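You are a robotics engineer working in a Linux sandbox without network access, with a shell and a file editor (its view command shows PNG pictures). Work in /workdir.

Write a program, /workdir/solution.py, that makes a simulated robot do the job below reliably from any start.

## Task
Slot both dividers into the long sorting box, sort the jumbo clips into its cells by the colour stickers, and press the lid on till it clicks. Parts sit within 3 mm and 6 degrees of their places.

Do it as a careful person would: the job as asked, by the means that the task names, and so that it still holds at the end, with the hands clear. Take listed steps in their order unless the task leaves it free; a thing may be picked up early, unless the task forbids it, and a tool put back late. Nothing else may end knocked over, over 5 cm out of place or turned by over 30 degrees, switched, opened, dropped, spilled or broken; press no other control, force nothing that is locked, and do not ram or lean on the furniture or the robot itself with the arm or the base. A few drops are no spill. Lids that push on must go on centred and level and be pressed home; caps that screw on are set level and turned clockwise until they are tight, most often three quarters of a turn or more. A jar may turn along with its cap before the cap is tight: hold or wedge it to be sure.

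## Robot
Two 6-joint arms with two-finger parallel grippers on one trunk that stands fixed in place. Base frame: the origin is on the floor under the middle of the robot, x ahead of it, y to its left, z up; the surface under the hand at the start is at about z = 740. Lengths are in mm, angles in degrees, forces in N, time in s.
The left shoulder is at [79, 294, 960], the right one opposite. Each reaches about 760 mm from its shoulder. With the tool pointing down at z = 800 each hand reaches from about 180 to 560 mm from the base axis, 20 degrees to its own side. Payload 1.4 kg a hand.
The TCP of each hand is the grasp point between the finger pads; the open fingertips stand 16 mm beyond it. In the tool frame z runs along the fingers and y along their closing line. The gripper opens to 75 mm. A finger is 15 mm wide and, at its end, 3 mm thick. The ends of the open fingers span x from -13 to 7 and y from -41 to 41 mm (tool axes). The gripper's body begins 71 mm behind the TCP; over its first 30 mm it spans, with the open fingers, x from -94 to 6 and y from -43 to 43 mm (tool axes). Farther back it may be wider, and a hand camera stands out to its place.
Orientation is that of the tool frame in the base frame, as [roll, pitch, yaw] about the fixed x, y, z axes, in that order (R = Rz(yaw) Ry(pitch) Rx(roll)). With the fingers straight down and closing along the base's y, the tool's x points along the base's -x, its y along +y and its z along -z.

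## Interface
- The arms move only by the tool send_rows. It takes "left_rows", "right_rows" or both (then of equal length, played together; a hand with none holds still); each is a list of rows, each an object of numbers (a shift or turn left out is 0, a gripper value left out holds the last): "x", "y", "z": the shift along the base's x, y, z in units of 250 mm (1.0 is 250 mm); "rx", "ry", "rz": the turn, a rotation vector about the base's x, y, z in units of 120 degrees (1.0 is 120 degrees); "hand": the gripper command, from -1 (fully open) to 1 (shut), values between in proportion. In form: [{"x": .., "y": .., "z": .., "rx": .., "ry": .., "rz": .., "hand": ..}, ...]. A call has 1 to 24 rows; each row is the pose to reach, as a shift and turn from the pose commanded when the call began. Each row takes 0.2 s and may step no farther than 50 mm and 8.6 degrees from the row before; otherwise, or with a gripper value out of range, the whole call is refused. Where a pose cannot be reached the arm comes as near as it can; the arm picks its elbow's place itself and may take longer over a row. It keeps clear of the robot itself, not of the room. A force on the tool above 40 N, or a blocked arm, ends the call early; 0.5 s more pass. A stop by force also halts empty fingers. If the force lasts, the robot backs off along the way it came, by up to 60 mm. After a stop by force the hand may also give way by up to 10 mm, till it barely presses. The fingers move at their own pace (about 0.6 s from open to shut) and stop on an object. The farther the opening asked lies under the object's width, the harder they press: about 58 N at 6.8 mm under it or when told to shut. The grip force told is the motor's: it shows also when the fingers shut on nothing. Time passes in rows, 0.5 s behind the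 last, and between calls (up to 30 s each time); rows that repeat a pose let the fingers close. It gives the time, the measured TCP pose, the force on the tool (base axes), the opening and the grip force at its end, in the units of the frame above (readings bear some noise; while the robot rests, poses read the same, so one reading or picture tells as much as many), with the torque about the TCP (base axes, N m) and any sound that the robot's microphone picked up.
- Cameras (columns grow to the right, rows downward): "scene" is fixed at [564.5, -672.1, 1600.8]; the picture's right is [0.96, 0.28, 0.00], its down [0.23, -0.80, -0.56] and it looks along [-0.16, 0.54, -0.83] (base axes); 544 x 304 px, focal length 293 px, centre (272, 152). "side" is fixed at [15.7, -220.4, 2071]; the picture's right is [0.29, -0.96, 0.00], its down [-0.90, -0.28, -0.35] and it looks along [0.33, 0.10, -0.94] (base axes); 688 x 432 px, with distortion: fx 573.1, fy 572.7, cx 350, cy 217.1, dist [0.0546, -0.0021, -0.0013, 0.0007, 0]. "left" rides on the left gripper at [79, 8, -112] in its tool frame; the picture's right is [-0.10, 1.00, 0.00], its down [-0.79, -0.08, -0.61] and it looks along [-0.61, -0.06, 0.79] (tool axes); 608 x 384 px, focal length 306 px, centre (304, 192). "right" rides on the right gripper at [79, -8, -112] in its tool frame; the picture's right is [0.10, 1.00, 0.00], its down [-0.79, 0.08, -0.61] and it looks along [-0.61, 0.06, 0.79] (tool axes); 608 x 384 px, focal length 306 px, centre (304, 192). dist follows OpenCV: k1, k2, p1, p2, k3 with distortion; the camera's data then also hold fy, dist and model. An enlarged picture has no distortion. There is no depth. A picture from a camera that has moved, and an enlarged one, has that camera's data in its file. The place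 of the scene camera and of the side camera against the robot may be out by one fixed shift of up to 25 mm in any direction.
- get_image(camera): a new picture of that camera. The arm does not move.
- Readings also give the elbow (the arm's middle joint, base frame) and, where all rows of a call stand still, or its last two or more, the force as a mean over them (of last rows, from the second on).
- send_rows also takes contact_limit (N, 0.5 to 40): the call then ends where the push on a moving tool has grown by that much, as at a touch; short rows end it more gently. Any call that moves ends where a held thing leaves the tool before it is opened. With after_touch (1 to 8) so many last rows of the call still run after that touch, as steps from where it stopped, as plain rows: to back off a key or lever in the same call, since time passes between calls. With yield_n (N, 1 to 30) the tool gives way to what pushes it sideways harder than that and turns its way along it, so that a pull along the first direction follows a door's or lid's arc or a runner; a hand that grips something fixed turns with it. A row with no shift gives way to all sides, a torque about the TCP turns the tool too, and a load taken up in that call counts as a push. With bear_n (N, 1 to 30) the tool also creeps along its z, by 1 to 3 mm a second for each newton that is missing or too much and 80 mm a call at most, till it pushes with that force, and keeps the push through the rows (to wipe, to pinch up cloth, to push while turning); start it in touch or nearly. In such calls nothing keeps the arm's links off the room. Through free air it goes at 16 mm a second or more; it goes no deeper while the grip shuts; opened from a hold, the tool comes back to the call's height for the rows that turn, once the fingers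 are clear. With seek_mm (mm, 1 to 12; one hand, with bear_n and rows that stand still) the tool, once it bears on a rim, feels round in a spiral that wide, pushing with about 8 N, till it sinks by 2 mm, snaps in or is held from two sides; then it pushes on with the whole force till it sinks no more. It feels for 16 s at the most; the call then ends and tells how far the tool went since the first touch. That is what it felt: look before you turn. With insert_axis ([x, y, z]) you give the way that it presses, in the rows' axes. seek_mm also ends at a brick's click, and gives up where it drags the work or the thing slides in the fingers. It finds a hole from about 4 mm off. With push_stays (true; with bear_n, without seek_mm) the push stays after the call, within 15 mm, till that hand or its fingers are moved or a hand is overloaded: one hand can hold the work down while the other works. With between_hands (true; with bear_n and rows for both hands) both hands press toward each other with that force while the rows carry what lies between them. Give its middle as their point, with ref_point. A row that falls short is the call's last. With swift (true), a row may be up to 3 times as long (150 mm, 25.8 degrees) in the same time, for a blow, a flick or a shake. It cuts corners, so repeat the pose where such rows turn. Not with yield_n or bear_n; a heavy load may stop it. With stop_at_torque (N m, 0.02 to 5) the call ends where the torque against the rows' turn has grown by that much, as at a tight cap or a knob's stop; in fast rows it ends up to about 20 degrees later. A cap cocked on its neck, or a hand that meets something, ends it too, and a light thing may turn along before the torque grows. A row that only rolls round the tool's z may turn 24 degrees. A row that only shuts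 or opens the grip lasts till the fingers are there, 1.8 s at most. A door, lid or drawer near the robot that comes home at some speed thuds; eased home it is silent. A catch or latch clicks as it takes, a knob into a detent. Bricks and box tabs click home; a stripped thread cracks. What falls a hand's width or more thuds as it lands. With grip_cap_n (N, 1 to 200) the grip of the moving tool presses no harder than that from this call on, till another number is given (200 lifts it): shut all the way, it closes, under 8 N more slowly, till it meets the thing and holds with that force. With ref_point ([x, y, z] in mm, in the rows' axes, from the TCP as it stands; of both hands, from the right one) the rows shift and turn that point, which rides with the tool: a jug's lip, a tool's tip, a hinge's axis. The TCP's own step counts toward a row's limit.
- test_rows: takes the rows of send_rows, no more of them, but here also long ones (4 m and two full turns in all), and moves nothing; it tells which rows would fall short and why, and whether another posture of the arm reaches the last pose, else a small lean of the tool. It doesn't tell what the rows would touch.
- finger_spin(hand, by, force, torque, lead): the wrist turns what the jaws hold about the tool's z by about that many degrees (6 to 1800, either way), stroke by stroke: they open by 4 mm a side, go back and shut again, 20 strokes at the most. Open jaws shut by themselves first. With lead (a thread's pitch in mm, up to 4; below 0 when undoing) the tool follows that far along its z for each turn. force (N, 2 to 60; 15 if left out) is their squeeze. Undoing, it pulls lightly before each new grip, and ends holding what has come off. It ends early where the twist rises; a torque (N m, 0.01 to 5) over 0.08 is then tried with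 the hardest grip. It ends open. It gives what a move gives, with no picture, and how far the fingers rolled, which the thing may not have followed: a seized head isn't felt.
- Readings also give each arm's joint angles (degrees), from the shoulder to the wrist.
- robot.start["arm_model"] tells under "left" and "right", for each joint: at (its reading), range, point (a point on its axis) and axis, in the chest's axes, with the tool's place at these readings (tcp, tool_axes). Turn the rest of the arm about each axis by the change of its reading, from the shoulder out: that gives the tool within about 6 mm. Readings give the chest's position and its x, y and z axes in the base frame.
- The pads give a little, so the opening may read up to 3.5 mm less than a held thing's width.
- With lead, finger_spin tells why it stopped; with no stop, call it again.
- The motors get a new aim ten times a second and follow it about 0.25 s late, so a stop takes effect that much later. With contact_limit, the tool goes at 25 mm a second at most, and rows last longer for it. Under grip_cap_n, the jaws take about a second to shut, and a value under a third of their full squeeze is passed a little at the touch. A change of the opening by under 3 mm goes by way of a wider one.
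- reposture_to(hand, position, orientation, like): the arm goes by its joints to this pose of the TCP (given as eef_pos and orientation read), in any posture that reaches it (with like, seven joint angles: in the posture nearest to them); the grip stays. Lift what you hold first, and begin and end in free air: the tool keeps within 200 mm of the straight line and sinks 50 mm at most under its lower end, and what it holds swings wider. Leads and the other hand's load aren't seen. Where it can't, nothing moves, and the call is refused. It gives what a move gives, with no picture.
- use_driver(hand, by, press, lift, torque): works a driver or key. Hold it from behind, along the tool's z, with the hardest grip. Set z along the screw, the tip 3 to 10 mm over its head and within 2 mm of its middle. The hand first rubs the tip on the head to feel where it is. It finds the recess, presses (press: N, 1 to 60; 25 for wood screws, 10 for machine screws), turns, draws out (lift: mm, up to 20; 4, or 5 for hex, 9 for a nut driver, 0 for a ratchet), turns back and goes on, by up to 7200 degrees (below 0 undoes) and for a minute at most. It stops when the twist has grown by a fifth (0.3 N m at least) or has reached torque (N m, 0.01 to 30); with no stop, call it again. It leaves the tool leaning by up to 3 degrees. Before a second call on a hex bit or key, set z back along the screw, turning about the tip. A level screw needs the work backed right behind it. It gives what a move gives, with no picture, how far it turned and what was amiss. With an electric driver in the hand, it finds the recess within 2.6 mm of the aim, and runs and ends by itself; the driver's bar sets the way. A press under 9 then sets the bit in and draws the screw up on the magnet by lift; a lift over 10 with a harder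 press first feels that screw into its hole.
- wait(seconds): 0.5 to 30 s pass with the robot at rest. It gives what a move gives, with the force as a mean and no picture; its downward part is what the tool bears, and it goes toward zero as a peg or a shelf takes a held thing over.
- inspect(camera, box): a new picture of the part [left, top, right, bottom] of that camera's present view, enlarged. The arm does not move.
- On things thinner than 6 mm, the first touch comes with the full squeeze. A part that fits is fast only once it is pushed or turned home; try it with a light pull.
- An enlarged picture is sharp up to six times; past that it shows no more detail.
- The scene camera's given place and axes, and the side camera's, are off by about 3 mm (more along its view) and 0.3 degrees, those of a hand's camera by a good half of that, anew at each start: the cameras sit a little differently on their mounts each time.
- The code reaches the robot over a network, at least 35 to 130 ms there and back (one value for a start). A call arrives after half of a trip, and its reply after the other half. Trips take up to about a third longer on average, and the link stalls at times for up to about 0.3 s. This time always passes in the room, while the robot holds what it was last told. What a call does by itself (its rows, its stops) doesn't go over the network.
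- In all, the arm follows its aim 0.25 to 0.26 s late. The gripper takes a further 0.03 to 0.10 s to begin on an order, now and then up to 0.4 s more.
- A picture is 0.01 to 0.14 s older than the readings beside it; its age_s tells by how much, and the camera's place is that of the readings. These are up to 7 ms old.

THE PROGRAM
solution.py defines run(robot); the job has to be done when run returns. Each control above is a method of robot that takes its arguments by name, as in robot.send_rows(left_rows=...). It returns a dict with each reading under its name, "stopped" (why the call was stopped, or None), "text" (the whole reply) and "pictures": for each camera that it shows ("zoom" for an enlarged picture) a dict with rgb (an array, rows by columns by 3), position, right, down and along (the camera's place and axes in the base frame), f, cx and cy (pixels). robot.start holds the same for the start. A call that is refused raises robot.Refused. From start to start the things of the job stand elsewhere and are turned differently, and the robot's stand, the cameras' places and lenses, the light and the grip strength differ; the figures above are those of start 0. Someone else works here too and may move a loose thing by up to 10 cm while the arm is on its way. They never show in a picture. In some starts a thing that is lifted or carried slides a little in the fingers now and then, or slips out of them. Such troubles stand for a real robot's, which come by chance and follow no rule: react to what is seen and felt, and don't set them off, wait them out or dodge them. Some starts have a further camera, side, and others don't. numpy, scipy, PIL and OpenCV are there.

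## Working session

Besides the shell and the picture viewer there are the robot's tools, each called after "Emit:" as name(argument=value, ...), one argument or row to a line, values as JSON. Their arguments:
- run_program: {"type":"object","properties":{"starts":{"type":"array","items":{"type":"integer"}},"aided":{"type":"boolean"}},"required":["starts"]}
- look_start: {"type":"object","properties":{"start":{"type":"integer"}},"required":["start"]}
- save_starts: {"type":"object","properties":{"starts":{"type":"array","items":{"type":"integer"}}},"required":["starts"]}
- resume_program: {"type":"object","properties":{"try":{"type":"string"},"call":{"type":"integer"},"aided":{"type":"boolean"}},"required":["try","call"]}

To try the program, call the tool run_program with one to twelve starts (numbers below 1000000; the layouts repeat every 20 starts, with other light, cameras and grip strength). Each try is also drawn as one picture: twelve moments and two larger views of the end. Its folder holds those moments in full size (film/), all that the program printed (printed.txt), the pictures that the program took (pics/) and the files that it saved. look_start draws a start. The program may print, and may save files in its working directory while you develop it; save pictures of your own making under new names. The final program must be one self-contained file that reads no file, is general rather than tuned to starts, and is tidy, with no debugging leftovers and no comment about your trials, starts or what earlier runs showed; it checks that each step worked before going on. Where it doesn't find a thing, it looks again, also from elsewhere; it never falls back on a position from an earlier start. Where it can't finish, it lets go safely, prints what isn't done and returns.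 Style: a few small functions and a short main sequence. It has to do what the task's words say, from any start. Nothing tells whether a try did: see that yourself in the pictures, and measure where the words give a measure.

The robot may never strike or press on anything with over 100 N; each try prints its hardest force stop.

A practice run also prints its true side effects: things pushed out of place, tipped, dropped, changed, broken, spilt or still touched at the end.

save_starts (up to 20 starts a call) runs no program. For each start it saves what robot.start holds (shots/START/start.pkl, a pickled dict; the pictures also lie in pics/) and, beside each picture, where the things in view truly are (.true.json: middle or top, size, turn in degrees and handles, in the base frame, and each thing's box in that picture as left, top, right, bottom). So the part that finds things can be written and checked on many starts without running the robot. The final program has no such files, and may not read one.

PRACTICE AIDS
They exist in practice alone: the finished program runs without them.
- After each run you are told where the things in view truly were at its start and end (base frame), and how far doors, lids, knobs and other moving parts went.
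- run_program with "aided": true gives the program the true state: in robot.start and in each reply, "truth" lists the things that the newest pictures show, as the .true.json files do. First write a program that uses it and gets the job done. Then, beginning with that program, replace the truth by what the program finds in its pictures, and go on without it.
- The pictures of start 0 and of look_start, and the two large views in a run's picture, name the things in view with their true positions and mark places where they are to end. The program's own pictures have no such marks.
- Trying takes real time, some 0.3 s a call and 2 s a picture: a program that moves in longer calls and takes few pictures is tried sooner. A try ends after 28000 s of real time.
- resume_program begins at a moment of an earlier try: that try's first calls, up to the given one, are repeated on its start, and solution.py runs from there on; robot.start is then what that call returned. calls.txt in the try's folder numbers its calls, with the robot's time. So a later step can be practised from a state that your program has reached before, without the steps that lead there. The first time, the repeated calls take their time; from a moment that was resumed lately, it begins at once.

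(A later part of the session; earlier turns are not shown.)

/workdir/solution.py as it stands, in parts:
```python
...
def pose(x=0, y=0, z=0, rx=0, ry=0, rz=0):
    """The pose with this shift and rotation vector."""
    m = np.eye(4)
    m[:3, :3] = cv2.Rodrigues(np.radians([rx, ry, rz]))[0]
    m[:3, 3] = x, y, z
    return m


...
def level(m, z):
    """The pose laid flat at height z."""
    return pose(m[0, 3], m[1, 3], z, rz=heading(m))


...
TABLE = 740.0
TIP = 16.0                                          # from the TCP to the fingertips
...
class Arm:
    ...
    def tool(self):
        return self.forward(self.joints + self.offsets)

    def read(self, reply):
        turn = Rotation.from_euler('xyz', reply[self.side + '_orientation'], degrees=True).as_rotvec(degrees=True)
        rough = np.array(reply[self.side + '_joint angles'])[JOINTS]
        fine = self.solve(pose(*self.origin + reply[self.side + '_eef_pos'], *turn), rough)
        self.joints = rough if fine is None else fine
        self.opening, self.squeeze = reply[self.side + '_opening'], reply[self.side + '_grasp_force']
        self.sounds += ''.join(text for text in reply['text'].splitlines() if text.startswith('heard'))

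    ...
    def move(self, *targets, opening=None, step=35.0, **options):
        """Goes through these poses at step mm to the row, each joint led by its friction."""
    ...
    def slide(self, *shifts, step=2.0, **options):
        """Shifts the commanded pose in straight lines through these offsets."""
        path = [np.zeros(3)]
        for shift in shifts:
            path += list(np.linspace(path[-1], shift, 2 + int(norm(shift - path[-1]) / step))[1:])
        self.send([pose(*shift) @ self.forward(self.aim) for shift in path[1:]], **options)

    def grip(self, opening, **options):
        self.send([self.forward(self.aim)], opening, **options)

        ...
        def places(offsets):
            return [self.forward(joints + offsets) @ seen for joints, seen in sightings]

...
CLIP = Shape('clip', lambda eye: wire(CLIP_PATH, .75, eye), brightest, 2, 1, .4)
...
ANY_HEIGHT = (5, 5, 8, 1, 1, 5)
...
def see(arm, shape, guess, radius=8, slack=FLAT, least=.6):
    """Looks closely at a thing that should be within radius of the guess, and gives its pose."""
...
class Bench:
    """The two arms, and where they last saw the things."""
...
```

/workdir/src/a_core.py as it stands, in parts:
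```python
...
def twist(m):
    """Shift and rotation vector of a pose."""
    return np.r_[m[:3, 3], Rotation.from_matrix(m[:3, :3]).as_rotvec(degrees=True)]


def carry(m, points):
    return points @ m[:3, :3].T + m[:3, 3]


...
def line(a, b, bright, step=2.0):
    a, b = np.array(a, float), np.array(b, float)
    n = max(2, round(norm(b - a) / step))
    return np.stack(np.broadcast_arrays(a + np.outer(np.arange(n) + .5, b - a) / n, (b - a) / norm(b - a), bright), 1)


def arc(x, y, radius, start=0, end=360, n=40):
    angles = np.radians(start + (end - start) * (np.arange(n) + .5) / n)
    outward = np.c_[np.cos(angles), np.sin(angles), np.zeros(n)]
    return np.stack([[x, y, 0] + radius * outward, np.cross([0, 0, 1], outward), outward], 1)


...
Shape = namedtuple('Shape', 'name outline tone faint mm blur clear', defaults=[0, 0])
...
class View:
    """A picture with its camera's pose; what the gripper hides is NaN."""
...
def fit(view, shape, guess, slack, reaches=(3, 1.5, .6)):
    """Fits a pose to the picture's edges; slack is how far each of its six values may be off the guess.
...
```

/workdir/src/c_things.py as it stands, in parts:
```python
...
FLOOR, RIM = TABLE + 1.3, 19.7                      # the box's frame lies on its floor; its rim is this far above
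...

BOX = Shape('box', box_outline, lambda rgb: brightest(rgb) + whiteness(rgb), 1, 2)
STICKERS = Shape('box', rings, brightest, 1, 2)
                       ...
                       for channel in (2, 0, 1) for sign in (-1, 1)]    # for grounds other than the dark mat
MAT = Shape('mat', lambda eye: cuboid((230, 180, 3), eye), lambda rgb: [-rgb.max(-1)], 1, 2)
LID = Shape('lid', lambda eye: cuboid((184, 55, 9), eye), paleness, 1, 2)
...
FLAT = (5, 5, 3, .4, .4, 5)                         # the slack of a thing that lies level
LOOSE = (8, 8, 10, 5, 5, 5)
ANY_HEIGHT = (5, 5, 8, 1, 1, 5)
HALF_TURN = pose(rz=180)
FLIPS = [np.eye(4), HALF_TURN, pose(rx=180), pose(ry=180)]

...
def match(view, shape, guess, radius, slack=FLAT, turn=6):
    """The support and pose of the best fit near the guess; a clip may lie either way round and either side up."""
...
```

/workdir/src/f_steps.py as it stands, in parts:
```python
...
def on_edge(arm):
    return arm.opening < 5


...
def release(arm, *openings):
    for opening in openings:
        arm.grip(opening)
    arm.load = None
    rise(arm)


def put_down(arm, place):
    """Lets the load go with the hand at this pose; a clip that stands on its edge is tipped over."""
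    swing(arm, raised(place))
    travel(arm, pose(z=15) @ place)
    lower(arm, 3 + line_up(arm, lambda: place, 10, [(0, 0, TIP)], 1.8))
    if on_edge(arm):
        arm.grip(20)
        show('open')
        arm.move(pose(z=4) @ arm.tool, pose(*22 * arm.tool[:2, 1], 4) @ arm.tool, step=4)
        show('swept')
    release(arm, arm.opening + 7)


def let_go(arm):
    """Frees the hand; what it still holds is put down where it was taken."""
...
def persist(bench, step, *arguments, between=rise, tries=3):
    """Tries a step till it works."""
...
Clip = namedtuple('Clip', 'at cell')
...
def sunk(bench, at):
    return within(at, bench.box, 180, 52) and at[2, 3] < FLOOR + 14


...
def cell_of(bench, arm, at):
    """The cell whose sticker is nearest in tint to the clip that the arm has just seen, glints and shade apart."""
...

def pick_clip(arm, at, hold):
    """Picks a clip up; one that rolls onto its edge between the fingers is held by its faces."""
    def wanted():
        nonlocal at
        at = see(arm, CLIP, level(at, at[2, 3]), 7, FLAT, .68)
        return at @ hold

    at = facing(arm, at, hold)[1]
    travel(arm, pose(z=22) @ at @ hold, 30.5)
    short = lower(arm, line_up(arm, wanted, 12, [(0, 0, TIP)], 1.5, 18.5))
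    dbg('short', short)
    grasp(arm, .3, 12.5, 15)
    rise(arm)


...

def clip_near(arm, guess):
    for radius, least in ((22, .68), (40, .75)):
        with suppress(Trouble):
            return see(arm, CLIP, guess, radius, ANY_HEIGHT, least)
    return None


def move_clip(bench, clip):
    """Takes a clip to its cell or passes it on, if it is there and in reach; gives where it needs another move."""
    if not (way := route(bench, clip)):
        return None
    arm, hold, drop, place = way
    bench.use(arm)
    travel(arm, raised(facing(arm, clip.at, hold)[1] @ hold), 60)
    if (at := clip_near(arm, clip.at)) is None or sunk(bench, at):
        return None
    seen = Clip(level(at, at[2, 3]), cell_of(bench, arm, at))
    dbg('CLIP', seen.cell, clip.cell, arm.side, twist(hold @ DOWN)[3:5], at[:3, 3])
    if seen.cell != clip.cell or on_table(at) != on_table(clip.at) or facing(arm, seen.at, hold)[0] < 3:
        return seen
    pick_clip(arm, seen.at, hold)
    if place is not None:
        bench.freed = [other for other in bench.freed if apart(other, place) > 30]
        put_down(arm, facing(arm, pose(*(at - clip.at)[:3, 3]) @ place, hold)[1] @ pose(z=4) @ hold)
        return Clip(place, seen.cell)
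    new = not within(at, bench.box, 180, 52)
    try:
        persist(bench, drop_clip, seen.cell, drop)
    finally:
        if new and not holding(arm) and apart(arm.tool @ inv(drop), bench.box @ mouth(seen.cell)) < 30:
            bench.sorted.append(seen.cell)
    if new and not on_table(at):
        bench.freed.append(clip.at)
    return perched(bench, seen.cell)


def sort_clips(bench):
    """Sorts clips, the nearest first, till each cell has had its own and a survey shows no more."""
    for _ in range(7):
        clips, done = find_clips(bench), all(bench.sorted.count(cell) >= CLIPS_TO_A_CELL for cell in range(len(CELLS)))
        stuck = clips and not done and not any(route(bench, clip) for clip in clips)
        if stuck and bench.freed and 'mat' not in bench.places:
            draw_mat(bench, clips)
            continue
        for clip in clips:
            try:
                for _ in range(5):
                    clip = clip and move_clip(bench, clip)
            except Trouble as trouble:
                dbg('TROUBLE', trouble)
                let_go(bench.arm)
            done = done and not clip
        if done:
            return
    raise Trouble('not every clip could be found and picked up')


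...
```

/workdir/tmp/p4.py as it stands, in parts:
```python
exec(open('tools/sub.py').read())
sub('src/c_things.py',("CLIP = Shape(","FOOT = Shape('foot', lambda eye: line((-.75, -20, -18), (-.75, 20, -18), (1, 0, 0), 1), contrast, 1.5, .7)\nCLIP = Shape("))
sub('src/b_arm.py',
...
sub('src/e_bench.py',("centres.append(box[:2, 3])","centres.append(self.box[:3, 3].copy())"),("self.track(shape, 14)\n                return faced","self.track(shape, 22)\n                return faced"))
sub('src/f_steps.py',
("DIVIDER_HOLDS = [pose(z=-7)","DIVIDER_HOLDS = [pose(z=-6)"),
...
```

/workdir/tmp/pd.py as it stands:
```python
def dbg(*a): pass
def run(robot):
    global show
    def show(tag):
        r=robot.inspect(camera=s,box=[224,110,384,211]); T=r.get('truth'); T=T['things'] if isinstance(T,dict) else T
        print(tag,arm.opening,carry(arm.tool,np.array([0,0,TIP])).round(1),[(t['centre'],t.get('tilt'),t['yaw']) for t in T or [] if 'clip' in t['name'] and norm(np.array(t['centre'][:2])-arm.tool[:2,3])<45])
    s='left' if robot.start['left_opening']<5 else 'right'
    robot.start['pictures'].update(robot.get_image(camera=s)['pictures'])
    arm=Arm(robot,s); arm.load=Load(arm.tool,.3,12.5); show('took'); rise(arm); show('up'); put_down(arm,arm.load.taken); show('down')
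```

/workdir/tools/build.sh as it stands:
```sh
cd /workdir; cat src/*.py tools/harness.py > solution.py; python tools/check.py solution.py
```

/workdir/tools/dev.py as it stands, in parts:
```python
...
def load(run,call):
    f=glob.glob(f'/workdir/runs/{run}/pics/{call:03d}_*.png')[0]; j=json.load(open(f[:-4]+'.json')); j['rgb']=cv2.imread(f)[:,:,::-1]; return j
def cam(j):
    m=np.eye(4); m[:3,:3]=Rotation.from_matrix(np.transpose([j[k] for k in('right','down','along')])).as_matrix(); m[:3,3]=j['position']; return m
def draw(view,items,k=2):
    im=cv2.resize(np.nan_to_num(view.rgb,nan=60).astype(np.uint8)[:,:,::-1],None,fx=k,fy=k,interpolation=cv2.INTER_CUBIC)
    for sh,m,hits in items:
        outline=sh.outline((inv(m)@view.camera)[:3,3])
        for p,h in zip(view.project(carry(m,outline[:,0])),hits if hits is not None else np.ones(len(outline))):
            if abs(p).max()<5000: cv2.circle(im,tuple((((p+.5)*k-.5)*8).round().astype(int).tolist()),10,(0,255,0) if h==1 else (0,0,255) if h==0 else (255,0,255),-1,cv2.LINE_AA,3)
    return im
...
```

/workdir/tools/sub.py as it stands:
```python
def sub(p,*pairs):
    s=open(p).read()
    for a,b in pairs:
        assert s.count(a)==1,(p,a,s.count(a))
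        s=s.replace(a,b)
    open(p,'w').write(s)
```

Emit:
resume_program(
  try="025_start251",
  call=413,
  aided=true,
)

```text
start 251: the program ran to its end; ended at 590 s after 18 calls; force stops 0; side effects: none; picture: runs/034_start251/film.png
truly, at the start (base frame, mm): long sorting box middle [449.0, -132.0, 750.0], turned 109.0 degrees; box divider middle [360.0, -302.0, 755.0], turned -84.0 degrees; box divider middle [365.0, -351.0, 755.0], turned -84.0 degrees; jumbo clip middle [373.0, 154.0, 751.0], turned -94.0 degrees; jumbo clip middle [376.0, 69.0, 751.0], turned 77.0 degrees; jumbo clip middle [420.0, 153.0, 751.0], turned -85.0 degrees; jumbo clip middle [421.0, 68.0, 751.0], turned 107.0 degrees; jumbo clip middle [462.0, 150.0, 751.0], turned -78.0 degrees; jumbo clip middle [463.0, 68.0, 751.0], turned 77.0 degrees; jumbo clip middle [508.0, 150.0, 751.0], turned 92.0 degrees; jumbo clip middle [511.0, 69.0, 751.0], turned -99.0 degrees; jumbo clip middle [555.0, 151.0, 751.0], turned -98.0 degrees; jumbo clip middle [554.0, 67.0, 751.0], turned -98.0 degrees; long box lid middle [457.0, -361.0, 744.0], turned 83.0 degrees; slotted block middle [362.0, -326.0, 747.0], turned -84.0 degrees; ribbed sorting mat middle [464.0, 110.0, 745.0], turned -90.0 degrees
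truly, at the end (base frame, mm): long sorting box middle [441.0, -134.0, 750.0], turned 110.0 degrees; box divider middle [431.0, -106.0, 751.0], turned -70.0 degrees; box divider middle [452.0, -162.0, 751.0], turned -70.0 degrees; jumbo clip middle [434.0, -73.0, 744.0], turned -72.0 degrees; jumbo clip middle [475.0, -186.0, 743.0], turned -70.0 degrees; jumbo clip middle [430.0, -135.0, 744.0], turned -69.0 degrees; jumbo clip middle [432.0, -73.0, 743.0], turned 110.0 degrees; jumbo clip middle [451.0, -126.0, 744.0], turned 109.0 degrees; jumbo clip middle [359.0, 80.0, 751.0], turned 77.0 degrees; jumbo clip middle [410.0, -83.0, 744.0], turned -70.0 degrees; long box lid middle [457.0, -361.0, 744.0], turned 83.0 degrees; ribbed sorting mat middle [465.0, 110.0, 745.0], turned -90.0 degrees; slotted block middle [362.0, -325.0, 747.0], turned -84.0 degrees
took 0.7 [372.7 101.2 760.2] [([372.0, 77.0, 755.0], 90, 77.0)]
up 0.7 [370.   96.4 772.7] [([368.0, 73.0, 767.0], 89, 77.0)]
open 20.4 [374.3 101.3 760.6] [([372.0, 77.0, 755.0], 90, 77.0)]
swept 20.5 [356.4 105.5 762. ] [([359.0, 80.0, 751.0], 180, 77.0)]
down 27.8 [354.6 105.  786.7] [([359.0, 80.0, 751.0], 180, 77.0)]
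```

Emit:
resume_program(
  try="025_start256",
  call=342,
  aided=true,
)

```text
start 256: the program ran to its end; ended at 445 s after 16 calls; force stops 0; side effects: none; picture: runs/035_start256/film.png
truly, at the start (base frame, mm): long sorting box middle [468.0, -142.0, 750.0], turned -104.0 degrees; box divider middle [491.0, -308.0, 755.0], turned -83.0 degrees; box divider middle [497.0, -358.0, 755.0], turned -83.0 degrees; jumbo clip middle [359.0, 120.0, 751.0], turned -79.0 degrees; jumbo clip middle [383.0, 39.0, 751.0], turned 92.0 degrees; jumbo clip middle [404.0, 131.0, 751.0], turned -70.0 degrees; jumbo clip middle [427.0, 49.0, 751.0], turned 122.0 degrees; jumbo clip middle [446.0, 139.0, 751.0], turned -63.0 degrees; jumbo clip middle [468.0, 60.0, 751.0], turned 92.0 degrees; jumbo clip middle [490.0, 151.0, 751.0], turned 107.0 degrees; jumbo clip middle [514.0, 74.0, 751.0], turned -84.0 degrees; jumbo clip middle [535.0, 164.0, 751.0], turned -83.0 degrees; jumbo clip middle [556.0, 82.0, 751.0], turned -83.0 degrees; long box lid middle [468.0, -456.0, 744.0], turned -2.0 degrees; ribbed sorting mat middle [458.0, 101.0, 745.0], turned -75.0 degrees; slotted block middle [494.0, -333.0, 747.0], turned -83.0 degrees
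truly, at the end (base frame, mm): long sorting box middle [475.0, -143.0, 750.0], turned -104.0 degrees; box divider middle [468.0, -173.0, 751.0], turned -104.0 degrees; box divider middle [483.0, -114.0, 751.0], turned -103.0 degrees; jumbo clip middle [450.0, -199.0, 743.0], turned -103.0 degrees; jumbo clip middle [479.0, -82.0, 743.0], turned 75.0 degrees; jumbo clip middle [463.0, -141.0, 743.0], turned 75.0 degrees; jumbo clip middle [470.0, -201.0, 743.0], turned -102.0 degrees; jumbo clip middle [450.0, -198.0, 744.0], turned 77.0 degrees; jumbo clip middle [495.0, 152.0, 755.0], turned 115.0 degrees; jumbo clip middle [489.0, -144.0, 744.0], turned -91.0 degrees; jumbo clip middle [536.0, 164.0, 751.0], turned -83.0 degrees; jumbo clip middle [557.0, 82.0, 751.0], turned -83.0 degrees; long box lid middle [468.0, -456.0, 744.0], turned -2.0 degrees; ribbed sorting mat middle [459.0, 101.0, 745.0], turned -75.0 degrees; slotted block middle [494.0, -332.0, 747.0], turned -83.0 degrees; sorting chart middle [710.0, -183.0, 873.0], turned -89.0 degrees
took 0.4 [489.  140.2 749.7] [([487.0, 150.0, 756.0], 89, 107.0)]
up 0.4 [487.7 141.  777.4] [([485.0, 151.0, 782.0], 89, 107.0)]
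open 19.6 [493.8 141.3 751.1] [([487.0, 151.0, 755.0], 90, 108.0)]
swept 19.1 [499.5 144.8 750.6] [([487.0, 151.0, 756.0], 87, 108.0), ([536.0, 164.0, 751.0], 0, -83.0)]
down 26.3 [508.4 143.7 782.9] [([495.0, 152.0, 755.0], 90, 115.0), ([536.0, 164.0, 751.0], 0, -83.0)]
```

```bash
cd /workdir && python - <<'E'
exec(open('tools/sub.py').read())
sub('src/f_steps.py',('''        arm.grip(20)
        show('open')
        arm.move(pose(z=4) @ arm.tool, pose(*22 * arm.tool[:2, 1], 4) @ arm.tool, step=4)
''','''        arm.grip(8)
        show('open')
        arm.slide((0, 0, 26), *[(*20 * (-1) ** k * place[:2, 1], 20 - 2 * k) for k in range(8)], step=8)
'''),("a clip that stands on its edge is tipped over.","a clip on its edge is brushed over, lower with each stroke."))
E
cat src/*.py tmp/pd.py > solution.py
```

```text
(no output)
```

Emit:
resume_program(
  try="025_start256",
  call=342,
  aided=true,
)

```text
start 256: the program ran to its end; ended at 455 s after 18 calls; force stops 0; side effects: none; picture: runs/036_start256/film.png
truly, at the start (base frame, mm): long sorting box middle [468.0, -142.0, 750.0], turned -104.0 degrees; box divider middle [491.0, -308.0, 755.0], turned -83.0 degrees; box divider middle [497.0, -358.0, 755.0], turned -83.0 degrees; jumbo clip middle [359.0, 120.0, 751.0], turned -79.0 degrees; jumbo clip middle [383.0, 39.0, 751.0], turned 92.0 degrees; jumbo clip middle [404.0, 131.0, 751.0], turned -70.0 degrees; jumbo clip middle [427.0, 49.0, 751.0], turned 122.0 degrees; jumbo clip middle [446.0, 139.0, 751.0], turned -63.0 degrees; jumbo clip middle [468.0, 60.0, 751.0], turned 92.0 degrees; jumbo clip middle [490.0, 151.0, 751.0], turned 107.0 degrees; jumbo clip middle [514.0, 74.0, 751.0], turned -84.0 degrees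; jumbo clip middle [535.0, 164.0, 751.0], turned -83.0 degrees; jumbo clip middle [556.0, 82.0, 751.0], turned -83.0 degrees; long box lid middle [468.0, -456.0, 744.0], turned -2.0 degrees; ribbed sorting mat middle [458.0, 101.0, 745.0], turned -75.0 degrees; slotted block middle [494.0, -333.0, 747.0], turned -83.0 degrees
truly, at the end (base frame, mm): long sorting box middle [475.0, -143.0, 750.0], turned -104.0 degrees; box divider middle [468.0, -173.0, 751.0], turned -104.0 degrees; box divider middle [483.0, -114.0, 751.0], turned -103.0 degrees; jumbo clip middle [450.0, -199.0, 743.0], turned -103.0 degrees; jumbo clip middle [479.0, -82.0, 743.0], turned 75.0 degrees; jumbo clip middle [463.0, -141.0, 743.0], turned 75.0 degrees; jumbo clip middle [470.0, -201.0, 743.0], turned -102.0 degrees; jumbo clip middle [450.0, -198.0, 744.0], turned 77.0 degrees; jumbo clip middle [476.0, 151.0, 751.0], turned 119.0 degrees; jumbo clip middle [489.0, -144.0, 744.0], turned -91.0 degrees; jumbo clip middle [536.0, 164.0, 751.0], turned -83.0 degrees; jumbo clip middle [557.0, 83.0, 751.0], turned -83.0 degrees; long box lid middle [468.0, -456.0, 744.0], turned -2.0 degrees; ribbed sorting mat middle [459.0, 101.0, 745.0], turned -75.0 degrees; slotted block middle [494.0, -332.0, 747.0], turned -83.0 degrees; sorting chart middle [710.0, -183.0, 873.0], turned -89.0 degrees
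took 0.4 [489.  140.2 749.7] [([487.0, 150.0, 756.0], 89, 107.0)]
up 0.4 [488.6 140.7 777.5] [([486.0, 151.0, 782.0], 89, 107.0)]
open 7.2 [489.7 141.3 750.6] [([487.0, 151.0, 755.0], 90, 108.0)]
swept 7.0 [492.2 136.4 754.8] [([487.0, 151.0, 751.0], 0, 107.0)]
down 13.7 [482.1 137.1 783.2] [([476.0, 151.0, 751.0], 0, 119.0)]
```

Emit:
resume_program(
  try="025_start251",
  call=413,
  aided=true,
)

```text
start 251: the program ran to its end; ended at 596 s after 19 calls; force stops 0; side effects: none; picture: runs/037_start251/film.png
truly, at the start (base frame, mm): long sorting box middle [449.0, -132.0, 750.0], turned 109.0 degrees; box divider middle [360.0, -302.0, 755.0], turned -84.0 degrees; box divider middle [365.0, -351.0, 755.0], turned -84.0 degrees; jumbo clip middle [373.0, 154.0, 751.0], turned -94.0 degrees; jumbo clip middle [376.0, 69.0, 751.0], turned 77.0 degrees; jumbo clip middle [420.0, 153.0, 751.0], turned -85.0 degrees; jumbo clip middle [421.0, 68.0, 751.0], turned 107.0 degrees; jumbo clip middle [462.0, 150.0, 751.0], turned -78.0 degrees; jumbo clip middle [463.0, 68.0, 751.0], turned 77.0 degrees; jumbo clip middle [508.0, 150.0, 751.0], turned 92.0 degrees; jumbo clip middle [511.0, 69.0, 751.0], turned -99.0 degrees; jumbo clip middle [555.0, 151.0, 751.0], turned -98.0 degrees; jumbo clip middle [554.0, 67.0, 751.0], turned -98.0 degrees; long box lid middle [457.0, -361.0, 744.0], turned 83.0 degrees; slotted block middle [362.0, -326.0, 747.0], turned -84.0 degrees; ribbed sorting mat middle [464.0, 110.0, 745.0], turned -90.0 degrees
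truly, at the end (base frame, mm): long sorting box middle [441.0, -134.0, 750.0], turned 110.0 degrees; box divider middle [431.0, -106.0, 751.0], turned -70.0 degrees; box divider middle [452.0, -162.0, 751.0], turned -70.0 degrees; jumbo clip middle [434.0, -73.0, 744.0], turned -72.0 degrees; jumbo clip middle [475.0, -186.0, 743.0], turned -70.0 degrees; jumbo clip middle [430.0, -135.0, 744.0], turned -69.0 degrees; jumbo clip middle [432.0, -73.0, 743.0], turned 110.0 degrees; jumbo clip middle [451.0, -126.0, 744.0], turned 109.0 degrees; jumbo clip middle [347.0, 84.0, 747.0], turned 69.0 degrees; jumbo clip middle [410.0, -83.0, 744.0], turned -70.0 degrees; long box lid middle [457.0, -361.0, 744.0], turned 83.0 degrees; ribbed sorting mat middle [464.0, 110.0, 745.0], turned -90.0 degrees; slotted block middle [362.0, -325.0, 747.0], turned -84.0 degrees
took 0.7 [372.7 101.2 760.2] [([372.0, 77.0, 755.0], 90, 77.0)]
up 0.7 [370.   96.4 772.7] [([368.0, 73.0, 767.0], 89, 77.0)]
open 9.0 [373.8 100.7 760.3] [([372.0, 76.0, 755.0], 90, 77.0)]
swept 9.1 [378.9  96.3 759.2] [([347.0, 84.0, 747.0], 165, 69.0)]
down 16.2 [380.6  97.4 784.4] [([347.0, 84.0, 747.0], 165, 69.0)]
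```

```bash
cd /workdir && python - <<'E'
exec(open('tools/sub.py').read())
sub('src/f_steps.py',('''        arm.grip(8)
        show('open')
        arm.slide((0, 0, 26), *[(*20 * (-1) ** k * place[:2, 1], 20 - 2 * k) for k in range(8)], step=8)
        show('swept')
''','''        tip_over(arm)
'''),("Lets the load go with the hand at this pose; a clip on its edge is brushed over, lower with each stroke.","Lets the load go with the hand at this pose."),
('''def put_down(arm, place):''','''def clip_near(arm, guess):
    for radius, least in ((22, .68), (40, .75)):
        with suppress(Trouble):
            return see(arm, CLIP, guess, radius, ANY_HEIGHT, least)
    return None


def tip_over(arm):
    """Brushes over the clip that stands on its edge between the fingers, lower each time, till it lies flat."""
    tips = arm.tool @ pose(z=TIP)
    side = 26 * tips[:2, 1]
    arm.grip(24)
    arm.slide((0, 0, 22), step=6)
    for _ in range(8):
        arm.slide((*side, -2), (*-side, -2), (0, 0, -2), step=8)
        if clip_near(arm, level(tips, TABLE + 10)) is not None:
            break


def put_down(arm, place):'''))
s=open('src/f_steps.py').read()
d='''def clip_near(arm, guess):
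    for radius, least in ((22, .68), (40, .75)):
        with suppress(Trouble):
            return see(arm, CLIP, guess, radius, ANY_HEIGHT, least)
    return None


def move_clip'''
assert d in s
open('src/f_steps.py','w').write(s.replace(d,'def move_clip'))
sub('tmp/pd.py',("def dbg(*a): pass","def dbg(*a):\n    if a[0]=='see': show('%.2f'%a[2])"))
E
cat src/*.py tmp/pd.py > solution.py
```

```text
(no output)
```

Emit:
resume_program(
  try="025_start256",
  call=342,
  aided=true,
)

```text
start 256: the program ran to its end; ended at 448 s after 17 calls; force stops 0; side effects: none; picture: runs/038_start256/film.png
truly, at the start (base frame, mm): long sorting box middle [468.0, -142.0, 750.0], turned -104.0 degrees; box divider middle [491.0, -308.0, 755.0], turned -83.0 degrees; box divider middle [497.0, -358.0, 755.0], turned -83.0 degrees; jumbo clip middle [359.0, 120.0, 751.0], turned -79.0 degrees; jumbo clip middle [383.0, 39.0, 751.0], turned 92.0 degrees; jumbo clip middle [404.0, 131.0, 751.0], turned -70.0 degrees; jumbo clip middle [427.0, 49.0, 751.0], turned 122.0 degrees; jumbo clip middle [446.0, 139.0, 751.0], turned -63.0 degrees; jumbo clip middle [468.0, 60.0, 751.0], turned 92.0 degrees; jumbo clip middle [490.0, 151.0, 751.0], turned 107.0 degrees; jumbo clip middle [514.0, 74.0, 751.0], turned -84.0 degrees; jumbo clip middle [535.0, 164.0, 751.0], turned -83.0 degrees; jumbo clip middle [556.0, 82.0, 751.0], turned -83.0 degrees; long box lid middle [468.0, -456.0, 744.0], turned -2.0 degrees; ribbed sorting mat middle [458.0, 101.0, 745.0], turned -75.0 degrees; slotted block middle [494.0, -333.0, 747.0], turned -83.0 degrees
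truly, at the end (base frame, mm): long sorting box middle [475.0, -143.0, 750.0], turned -104.0 degrees; box divider middle [468.0, -173.0, 751.0], turned -104.0 degrees; box divider middle [483.0, -114.0, 751.0], turned -103.0 degrees; jumbo clip middle [450.0, -199.0, 743.0], turned -103.0 degrees; jumbo clip middle [479.0, -82.0, 743.0], turned 75.0 degrees; jumbo clip middle [463.0, -141.0, 743.0], turned 75.0 degrees; jumbo clip middle [470.0, -201.0, 743.0], turned -102.0 degrees; jumbo clip middle [450.0, -198.0, 744.0], turned 77.0 degrees; jumbo clip middle [464.0, 145.0, 751.0], turned 106.0 degrees; jumbo clip middle [489.0, -144.0, 744.0], turned -91.0 degrees; jumbo clip middle [536.0, 164.0, 751.0], turned -83.0 degrees; jumbo clip middle [557.0, 82.0, 751.0], turned -83.0 degrees; long box lid middle [468.0, -456.0, 744.0], turned -2.0 degrees; ribbed sorting mat middle [459.0, 101.0, 745.0], turned -75.0 degrees; slotted block middle [494.0, -332.0, 747.0], turned -83.0 degrees; sorting chart middle [710.0, -183.0, 873.0], turned -89.0 degrees
took 0.4 [489.  140.2 749.7] [([487.0, 150.0, 756.0], 89, 107.0)]
up 0.4 [488.5 140.7 777.5] [([486.0, 151.0, 782.0], 89, 107.0)]
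0.93 23.3 [483.  139.6 759.3] [([464.0, 145.0, 751.0], 0, 106.0)]
down 30.5 [482.9 138.2 783.6] [([464.0, 145.0, 751.0], 0, 106.0)]
```

Emit:
resume_program(
  try="025_start251",
  call=413,
  aided=true,
)

```text
start 251: the program ran to its end; ended at 595 s after 19 calls; force stops 0; side effects: none; picture: runs/039_start251/film.png
truly, at the start (base frame, mm): long sorting box middle [449.0, -132.0, 750.0], turned 109.0 degrees; box divider middle [360.0, -302.0, 755.0], turned -84.0 degrees; box divider middle [365.0, -351.0, 755.0], turned -84.0 degrees; jumbo clip middle [373.0, 154.0, 751.0], turned -94.0 degrees; jumbo clip middle [376.0, 69.0, 751.0], turned 77.0 degrees; jumbo clip middle [420.0, 153.0, 751.0], turned -85.0 degrees; jumbo clip middle [421.0, 68.0, 751.0], turned 107.0 degrees; jumbo clip middle [462.0, 150.0, 751.0], turned -78.0 degrees; jumbo clip middle [463.0, 68.0, 751.0], turned 77.0 degrees; jumbo clip middle [508.0, 150.0, 751.0], turned 92.0 degrees; jumbo clip middle [511.0, 69.0, 751.0], turned -99.0 degrees; jumbo clip middle [555.0, 151.0, 751.0], turned -98.0 degrees; jumbo clip middle [554.0, 67.0, 751.0], turned -98.0 degrees; long box lid middle [457.0, -361.0, 744.0], turned 83.0 degrees; slotted block middle [362.0, -326.0, 747.0], turned -84.0 degrees; ribbed sorting mat middle [464.0, 110.0, 745.0], turned -90.0 degrees
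truly, at the end (base frame, mm): long sorting box middle [441.0, -134.0, 750.0], turned 110.0 degrees; box divider middle [431.0, -106.0, 751.0], turned -70.0 degrees; box divider middle [452.0, -162.0, 751.0], turned -70.0 degrees; jumbo clip middle [434.0, -73.0, 744.0], turned -72.0 degrees; jumbo clip middle [475.0, -186.0, 743.0], turned -70.0 degrees; jumbo clip middle [430.0, -135.0, 744.0], turned -69.0 degrees; jumbo clip middle [432.0, -73.0, 743.0], turned 110.0 degrees; jumbo clip middle [451.0, -126.0, 744.0], turned 109.0 degrees; jumbo clip middle [354.0, 85.0, 750.0], turned 43.0 degrees; jumbo clip middle [410.0, -83.0, 744.0], turned -70.0 degrees; long box lid middle [457.0, -361.0, 744.0], turned 83.0 degrees; ribbed sorting mat middle [465.0, 110.0, 745.0], turned -90.0 degrees; slotted block middle [362.0, -325.0, 747.0], turned -84.0 degrees
took 0.7 [372.7 101.2 760.2] [([372.0, 77.0, 755.0], 90, 77.0)]
up 0.7 [370.   96.4 772.7] [([368.0, 73.0, 767.0], 89, 77.0)]
0.72 24.3 [371.8  95.9 762.4] [([355.0, 84.0, 751.0], 179, 56.0)]
down 31.4 [372.1  94.7 785.8] [([354.0, 85.0, 750.0], 140, 43.0)]
```

```bash
cd /workdir; python - <<'E'
exec(open('tools/sub.py').read())
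s=open('src/f_steps.py').read()
a=s.index('def clip_near'); b=s.index('def put_down')
s=s[:a]+s[b:]
s=s.replace('''    if on_edge(arm):
        tip_over(arm)
''','')
s=s.replace('def move_clip','''def clip_near(arm, guess):
    """The shape and pose of the clip near the guess, whether it lies flat or stands on its edge."""
    for shape, *terms in ((CLIP, 22, ANY_HEIGHT, .68), (UPRIGHT, 22, FLAT, .75), (CLIP, 40, ANY_HEIGHT, .75)):
        with suppress(Trouble):
            return shape, see(arm, shape, guess, *terms)
    return None, None


def move_clip''')
open('src/f_steps.py','w').write(s)
sub('src/f_steps.py',("def pick_clip(arm, at, hold):","def pick_clip(arm, shape, at, hold):"),("see(arm, CLIP, level(at, at[2, 3]), 7, FLAT, .68)","see(arm, shape, level(at, at[2, 3]), 7, FLAT, .68)"),
('''    if (at := clip_near(arm, clip.at)) is None or sunk(bench, at):
        return None
    seen = Clip(level(at, at[2, 3]), cell_of(bench, arm, at))
''','''    shape, at = clip_near(arm, clip.at)
    if not shape or sunk(bench, at):
        return None
    seen = Clip(level(at, at[2, 3]), cell_of(bench, arm, at) if shape is CLIP else clip.cell)
'''),("pick_clip(arm, seen.at, hold)","pick_clip(arm, shape, seen.at, hold)"),
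('''            try:
                for _ in range(5):
                    clip = clip and move_clip(bench, clip)
            except Trouble as trouble:
                dbg('TROUBLE', trouble)
                let_go(bench.arm)
''','''            for _ in range(5):
                try:
                    clip = clip and move_clip(bench, clip)
                except Trouble as trouble:
                    dbg('TROUBLE', trouble)
                    done = False
                    let_go(bench.arm)
'''))
sub('src/c_things.py',('''BOX = Shape(''','''def upright_outline(eye):
    """The silhouette of a clip that stands on its edge."""
    loop = np.vstack([piece for s in (-1, 1) for piece in (
        line((-19.5, 4.75 * s, 0), (19.5, 4.75 * s, 0), (0, s, 0)), arc(19.5 * s, 0, 4.75, -90 * s, 180 - 90 * s, 14))])
    points, along, outward = carry(pose(rx=90), loop).transpose(1, 0, 2)
    side = np.cross(along, eye - points)
    side *= (np.copysign(.75, (side * outward).sum(1)) / norm(side, axis=1))[:, None]
    return np.stack([points + side + (0, 0, 4.75), along, -side], 1)


BOX = Shape('''),('''MAT = Shape(''','''UPRIGHT = CLIP._replace(outline=upright_outline)
MAT = Shape('''))
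E
cat > tmp/up.py <<'E'
exec(open('tools/dev.py').read())
ims=[]
for run,c in (('025_start256',399),('025_start256',400),('025_start256',405),('025_start251',452),('025_start249',296),('025_start256',376)):
    j=load(run,c); v=View(j,cam(j)); p=v.camera[:3,3]; ray=v.camera[:3,:3]@np.r_[(np.array([304,192])-v.centre)/v.f,1]; h=p+ray*(750-p[2])/ray[2]
    g=pose(*h,rz=np.degrees(np.arctan2(v.camera[1,0],v.camera[0,0]))+90)
    out=[]
    for d in ((0,0),(5,3),(-5,-3)):
        s,m=max((match(v,UPRIGHT,g@pose(*d,rz=t),22) for t in(-6,6)),key=first); out.append((round(s,2),twist(inv(g)@m)[[0,1,2,5]].round(1).tolist()))
    print(run,c,out); m,hh=fit(v,UPRIGHT,m,FLAT,(.6,)); ims.append(draw(v,[(UPRIGHT,m,hh)],1))
cv2.imwrite('tmp/a.png',np.vstack([np.hstack(ims[:2]),np.hstack(ims[2:4])]))
E
rm -f tmp/a.png; python tmp/up.py
```

```text
025_start256 399 [(np.float64(0.99), [-20.1, 3.0, -2.9, -4.4]), (np.float64(0.96), [-17.9, 3.1, -1.7, -4.1]), (np.float64(0.99), [-19.1, 3.0, -2.5, -4.1])]
025_start256 400 [(np.float64(0.94), [-12.9, 5.7, -2.1, -4.4]), (np.float64(0.94), [-12.9, 5.7, -2.1, -4.4]), (np.float64(0.96), [-14.5, 5.8, -2.2, -4.3])]
025_start256 405 [(np.float64(0.53), [4.2, 7.9, 0.1, 3.9]), (np.float64(0.53), [4.0, 7.9, -0.1, 3.9]), (np.float64(0.53), [3.9, 7.9, -0.2, 3.9])]
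025_start251 452 [(np.float64(0.49), [-10.5, -14.6, -0.3, -4.5]), (np.float64(0.59), [-20.1, -13.9, -0.4, -4.5]), (np.float64(0.57), [-20.4, -13.9, -0.9, -4.5])]
025_start249 296 [(np.float64(0.69), [-7.7, -4.0, -0.3, 4.3]), (np.float64(0.72), [-14.3, -4.5, -0.5, 4.4]), (np.float64(0.71), [-18.8, -4.9, -0.5, 4.4])]
025_start256 376 [(np.float64(0.46), [-10.1, 13.2, -0.0, 4.9]), (np.float64(0.46), [-10.2, 13.2, -0.2, 4.8]), (np.float64(0.46), [-10.1, 13.2, 0.0, 4.9])]
```

View /workdir/tmp/a.png

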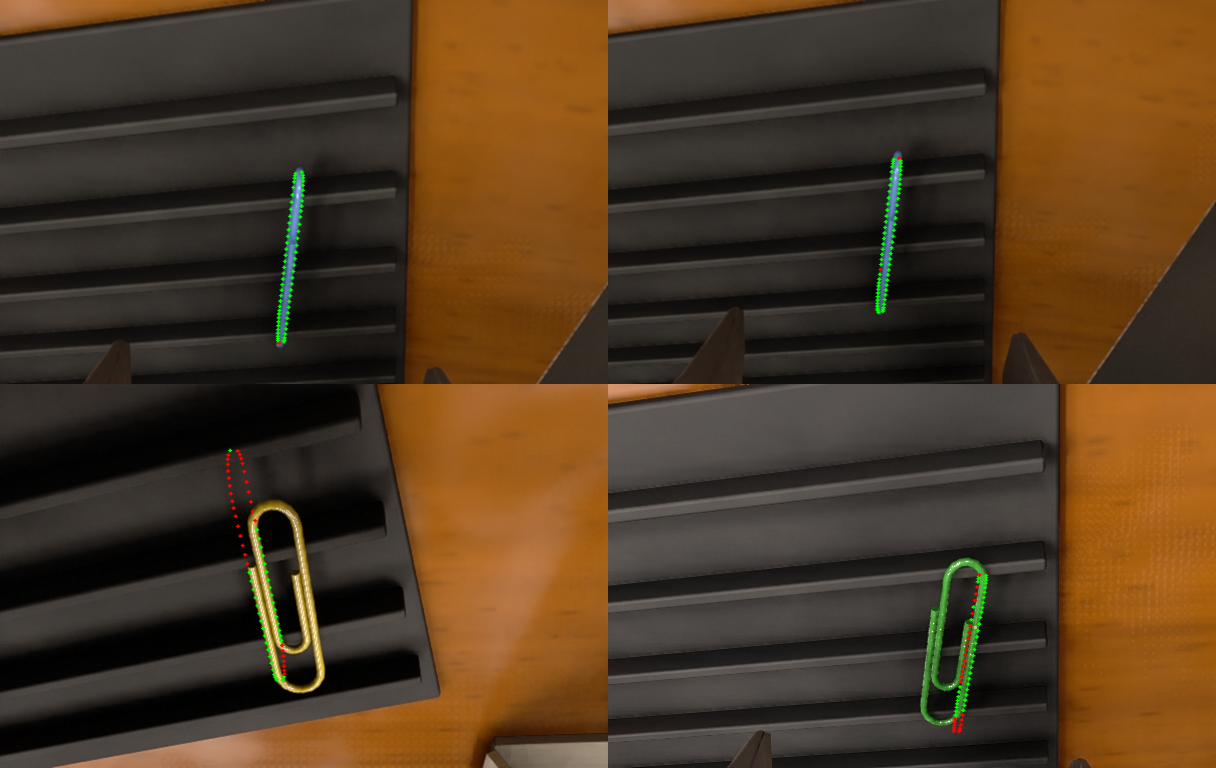

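```bash
cd /workdir && python - <<'E'
exec(open('tools/sub.py').read())
sub('src/c_things.py',("ANY_HEIGHT = (5, 5, 8, 1, 1, 5)\n","ANY_HEIGHT = (5, 5, 8, 1, 1, 5)\nLEANING = (5, 5, 2, 10, .4, 5)\n"))
sub('src/f_steps.py',("(UPRIGHT, 22, FLAT, .75)","(UPRIGHT, 22, LEANING, .8)"),
('''7, FLAT, .68)
        return at @ hold''','''7, FLAT if shape is CLIP else LEANING, .68)
        return level(at, at[2, 3]) @ hold'''))
E
cat > tmp/pd.py <<'E'
def run(robot):
    for s in ('left','right'): robot.start['pictures'].update(robot.r.get_image(camera=s)['pictures'])
    clip={445:Clip(pose(383,39,750,rz=92),1),572:Clip(pose(372,77,750,rz=77),0),352:Clip(pose(434,148,750,rz=-104),4)}[int(robot.start['t'])]
    bench=Bench(robot)
    for a in bench.arms: a.grip(75)
    bench.places['box']={1:pose(475,-143,FLOOR),0:pose(441,-134,FLOOR),4:pose(396,-56,FLOOR)}[clip.cell]
    persist(bench,Bench.calibrate)
    for _ in range(3): clip=clip and move_clip(bench,clip)
    print('\n'.join(l for l in _OUT if 'clip' in l or 'took' in l))
E
cat src/*.py tmp/pd.py tools/harness.py > solution.py
```

```text
(no output)
```

Emit:
resume_program(
  try="025_start256",
  call=352,
  aided=true,
)

```text
start 256: the program ran to its end; ended at 553 s after 92 calls; force stops 0; side effects: none; picture: runs/040_start256/film.png
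truly, at the start (base frame, mm): long sorting box middle [468.0, -142.0, 750.0], turned -104.0 degrees; box divider middle [491.0, -308.0, 755.0], turned -83.0 degrees; box divider middle [497.0, -358.0, 755.0], turned -83.0 degrees; jumbo clip middle [359.0, 120.0, 751.0], turned -79.0 degrees; jumbo clip middle [383.0, 39.0, 751.0], turned 92.0 degrees; jumbo clip middle [404.0, 131.0, 751.0], turned -70.0 degrees; jumbo clip middle [427.0, 49.0, 751.0], turned 122.0 degrees; jumbo clip middle [446.0, 139.0, 751.0], turned -63.0 degrees; jumbo clip middle [468.0, 60.0, 751.0], turned 92.0 degrees; jumbo clip middle [490.0, 151.0, 751.0], turned 107.0 degrees; jumbo clip middle [514.0, 74.0, 751.0], turned -84.0 degrees; jumbo clip middle [535.0, 164.0, 751.0], turned -83.0 degrees; jumbo clip middle [556.0, 82.0, 751.0], turned -83.0 degrees; long box lid middle [468.0, -456.0, 744.0], turned -2.0 degrees; ribbed sorting mat middle [458.0, 101.0, 745.0], turned -75.0 degrees; slotted block middle [494.0, -333.0, 747.0], turned -83.0 degrees
truly, at the end (base frame, mm): long sorting box middle [475.0, -143.0, 750.0], turned -104.0 degrees; box divider middle [468.0, -173.0, 751.0], turned -104.0 degrees; box divider middle [483.0, -114.0, 751.0], turned -103.0 degrees; jumbo clip middle [450.0, -199.0, 743.0], turned -103.0 degrees; jumbo clip middle [479.0, -82.0, 743.0], turned 75.0 degrees; jumbo clip middle [488.0, -144.0, 743.0], turned -104.0 degrees; jumbo clip middle [463.0, -141.0, 743.0], turned 75.0 degrees; jumbo clip middle [470.0, -201.0, 743.0], turned -102.0 degrees; jumbo clip middle [450.0, -198.0, 744.0], turned 77.0 degrees; jumbo clip middle [385.0, 40.0, 755.0], turned 93.0 degrees; jumbo clip middle [489.0, -144.0, 744.0], turned -91.0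 degrees; jumbo clip middle [536.0, 164.0, 751.0], turned -83.0 degrees; jumbo clip middle [557.0, 83.0, 751.0], turned -83.0 degrees; long box lid middle [468.0, -456.0, 744.0], turned -2.0 degrees; ribbed sorting mat middle [459.0, 101.0, 745.0], turned -75.0 degrees; slotted block middle [494.0, -332.0, 747.0], turned -83.0 degrees
CRASH  in calibrate
    box = see(arm, BOX, box, 30, LOOSE)
  File "solution.py", line 570, in see
    raise Trouble(f'the {shape.name} is not where it was')
<run_path>.Trouble: the box is not where it was
```

Emit:
resume_program(
  try="025_start249",
  call=267,
  aided=true,
)

```text
start 249: the program ran to its end; ended at 426 s after 61 calls; force stops 0; side effects: none; picture: runs/041_start249/film.png
truly, at the start (base frame, mm): long sorting box middle [403.0, -57.0, 750.0], turned 85.0 degrees; box divider middle [299.0, -201.0, 755.0], turned -85.0 degrees; box divider middle [304.0, -251.0, 755.0], turned -85.0 degrees; jumbo clip middle [260.0, 250.0, 751.0], turned -98.0 degrees; jumbo clip middle [255.0, 165.0, 751.0], turned 72.0 degrees; jumbo clip middle [306.0, 245.0, 751.0], turned -90.0 degrees; jumbo clip middle [300.0, 160.0, 751.0], turned 103.0 degrees; jumbo clip middle [348.0, 239.0, 751.0], turned -83.0 degrees; jumbo clip middle [342.0, 156.0, 751.0], turned 73.0 degrees; jumbo clip middle [393.0, 235.0, 751.0], turned 87.0 degrees; jumbo clip middle [390.0, 154.0, 751.0], turned -103.0 degrees; jumbo clip middle [441.0, 232.0, 751.0], turned -103.0 degrees; jumbo clip middle [433.0, 148.0, 751.0], turned -103.0 degrees; long box lid middle [405.0, -313.0, 744.0], turned -74.0 degrees; slotted block middle [301.0, -225.0, 747.0], turned -85.0 degrees; ribbed sorting mat middle [347.0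, 198.0, 745.0], turned -95.0 degrees
truly, at the end (base frame, mm): long sorting box middle [396.0, -56.0, 750.0], turned 87.0 degrees; box divider middle [398.0, -26.0, 751.0], turned -93.0 degrees; box divider middle [395.0, -85.0, 751.0], turned 87.0 degrees; jumbo clip middle [260.0, 249.0, 751.0], turned -98.0 degrees; jumbo clip middle [408.0, -118.0, 743.0], turned 77.0 degrees; jumbo clip middle [306.0, 245.0, 751.0], turned -90.0 degrees; jumbo clip middle [412.0, -57.0, 743.0], turned 86.0 degrees; jumbo clip middle [348.0, 239.0, 751.0], turned -83.0 degrees; jumbo clip middle [413.0, 0.0, 743.0], turned 90.0 degrees; jumbo clip middle [393.0, 235.0, 751.0], turned 87.0 degrees; jumbo clip middle [385.0, -55.0, 743.0], turned -93.0 degrees; jumbo clip middle [386.0, 8.0, 743.0], turned -97.0 degrees; long box lid middle [405.0, -313.0, 744.0], turned -74.0 degrees; ribbed sorting mat middle [347.0, 198.0, 745.0], turned -95.0 degrees; sorting chart middle [611.0, -58.0, 873.0], turned -91.0 degrees; slotted block middle [301.0, -225.0, 747.0], turned -85.0 degrees
[32] see clip 0.32 [  2.57 -10.4   -2.84   0.12   0.27  -0.49] 747.16
[33] see clip 0.96 [ -5.67 -12.94  -0.22  -0.7    0.01  -0.31] 749.78
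[35] see clip 1.00 [ 0.21 -0.12 -0.05 -0.68 -0.    0.05] 749.74
[37] see clip 1.00 [ 2.4  -0.55 -0.57 -0.63  0.04 -0.27] 749.17
[39] see clip 1.00 [ 0.63  0.14 -0.64 -0.72  0.04  0.09] 748.52
[41] see clip 1.00 [ 0.47 -0.13 -0.25 -0.58  0.01 -0.05] 748.28
[43] see clip 1.00 [ 0.79 -0.01 -0.83 -0.62  0.05  0.07] 747.45
[45] took 1.00 47.90
```

```bash
cd /workdir && python - <<'E'
exec(open('tools/sub.py').read())
sub('src/c_things.py',("LEANING = (5, 5, 2,","LEANING = (5, 5, 1,"))
sub('src/f_steps.py',("release(arm, arm.opening + 7)","release(arm, max(arm.opening + 7, 20))"))
E
sh tools/build.sh
```

```text
unused ['_sys']
```

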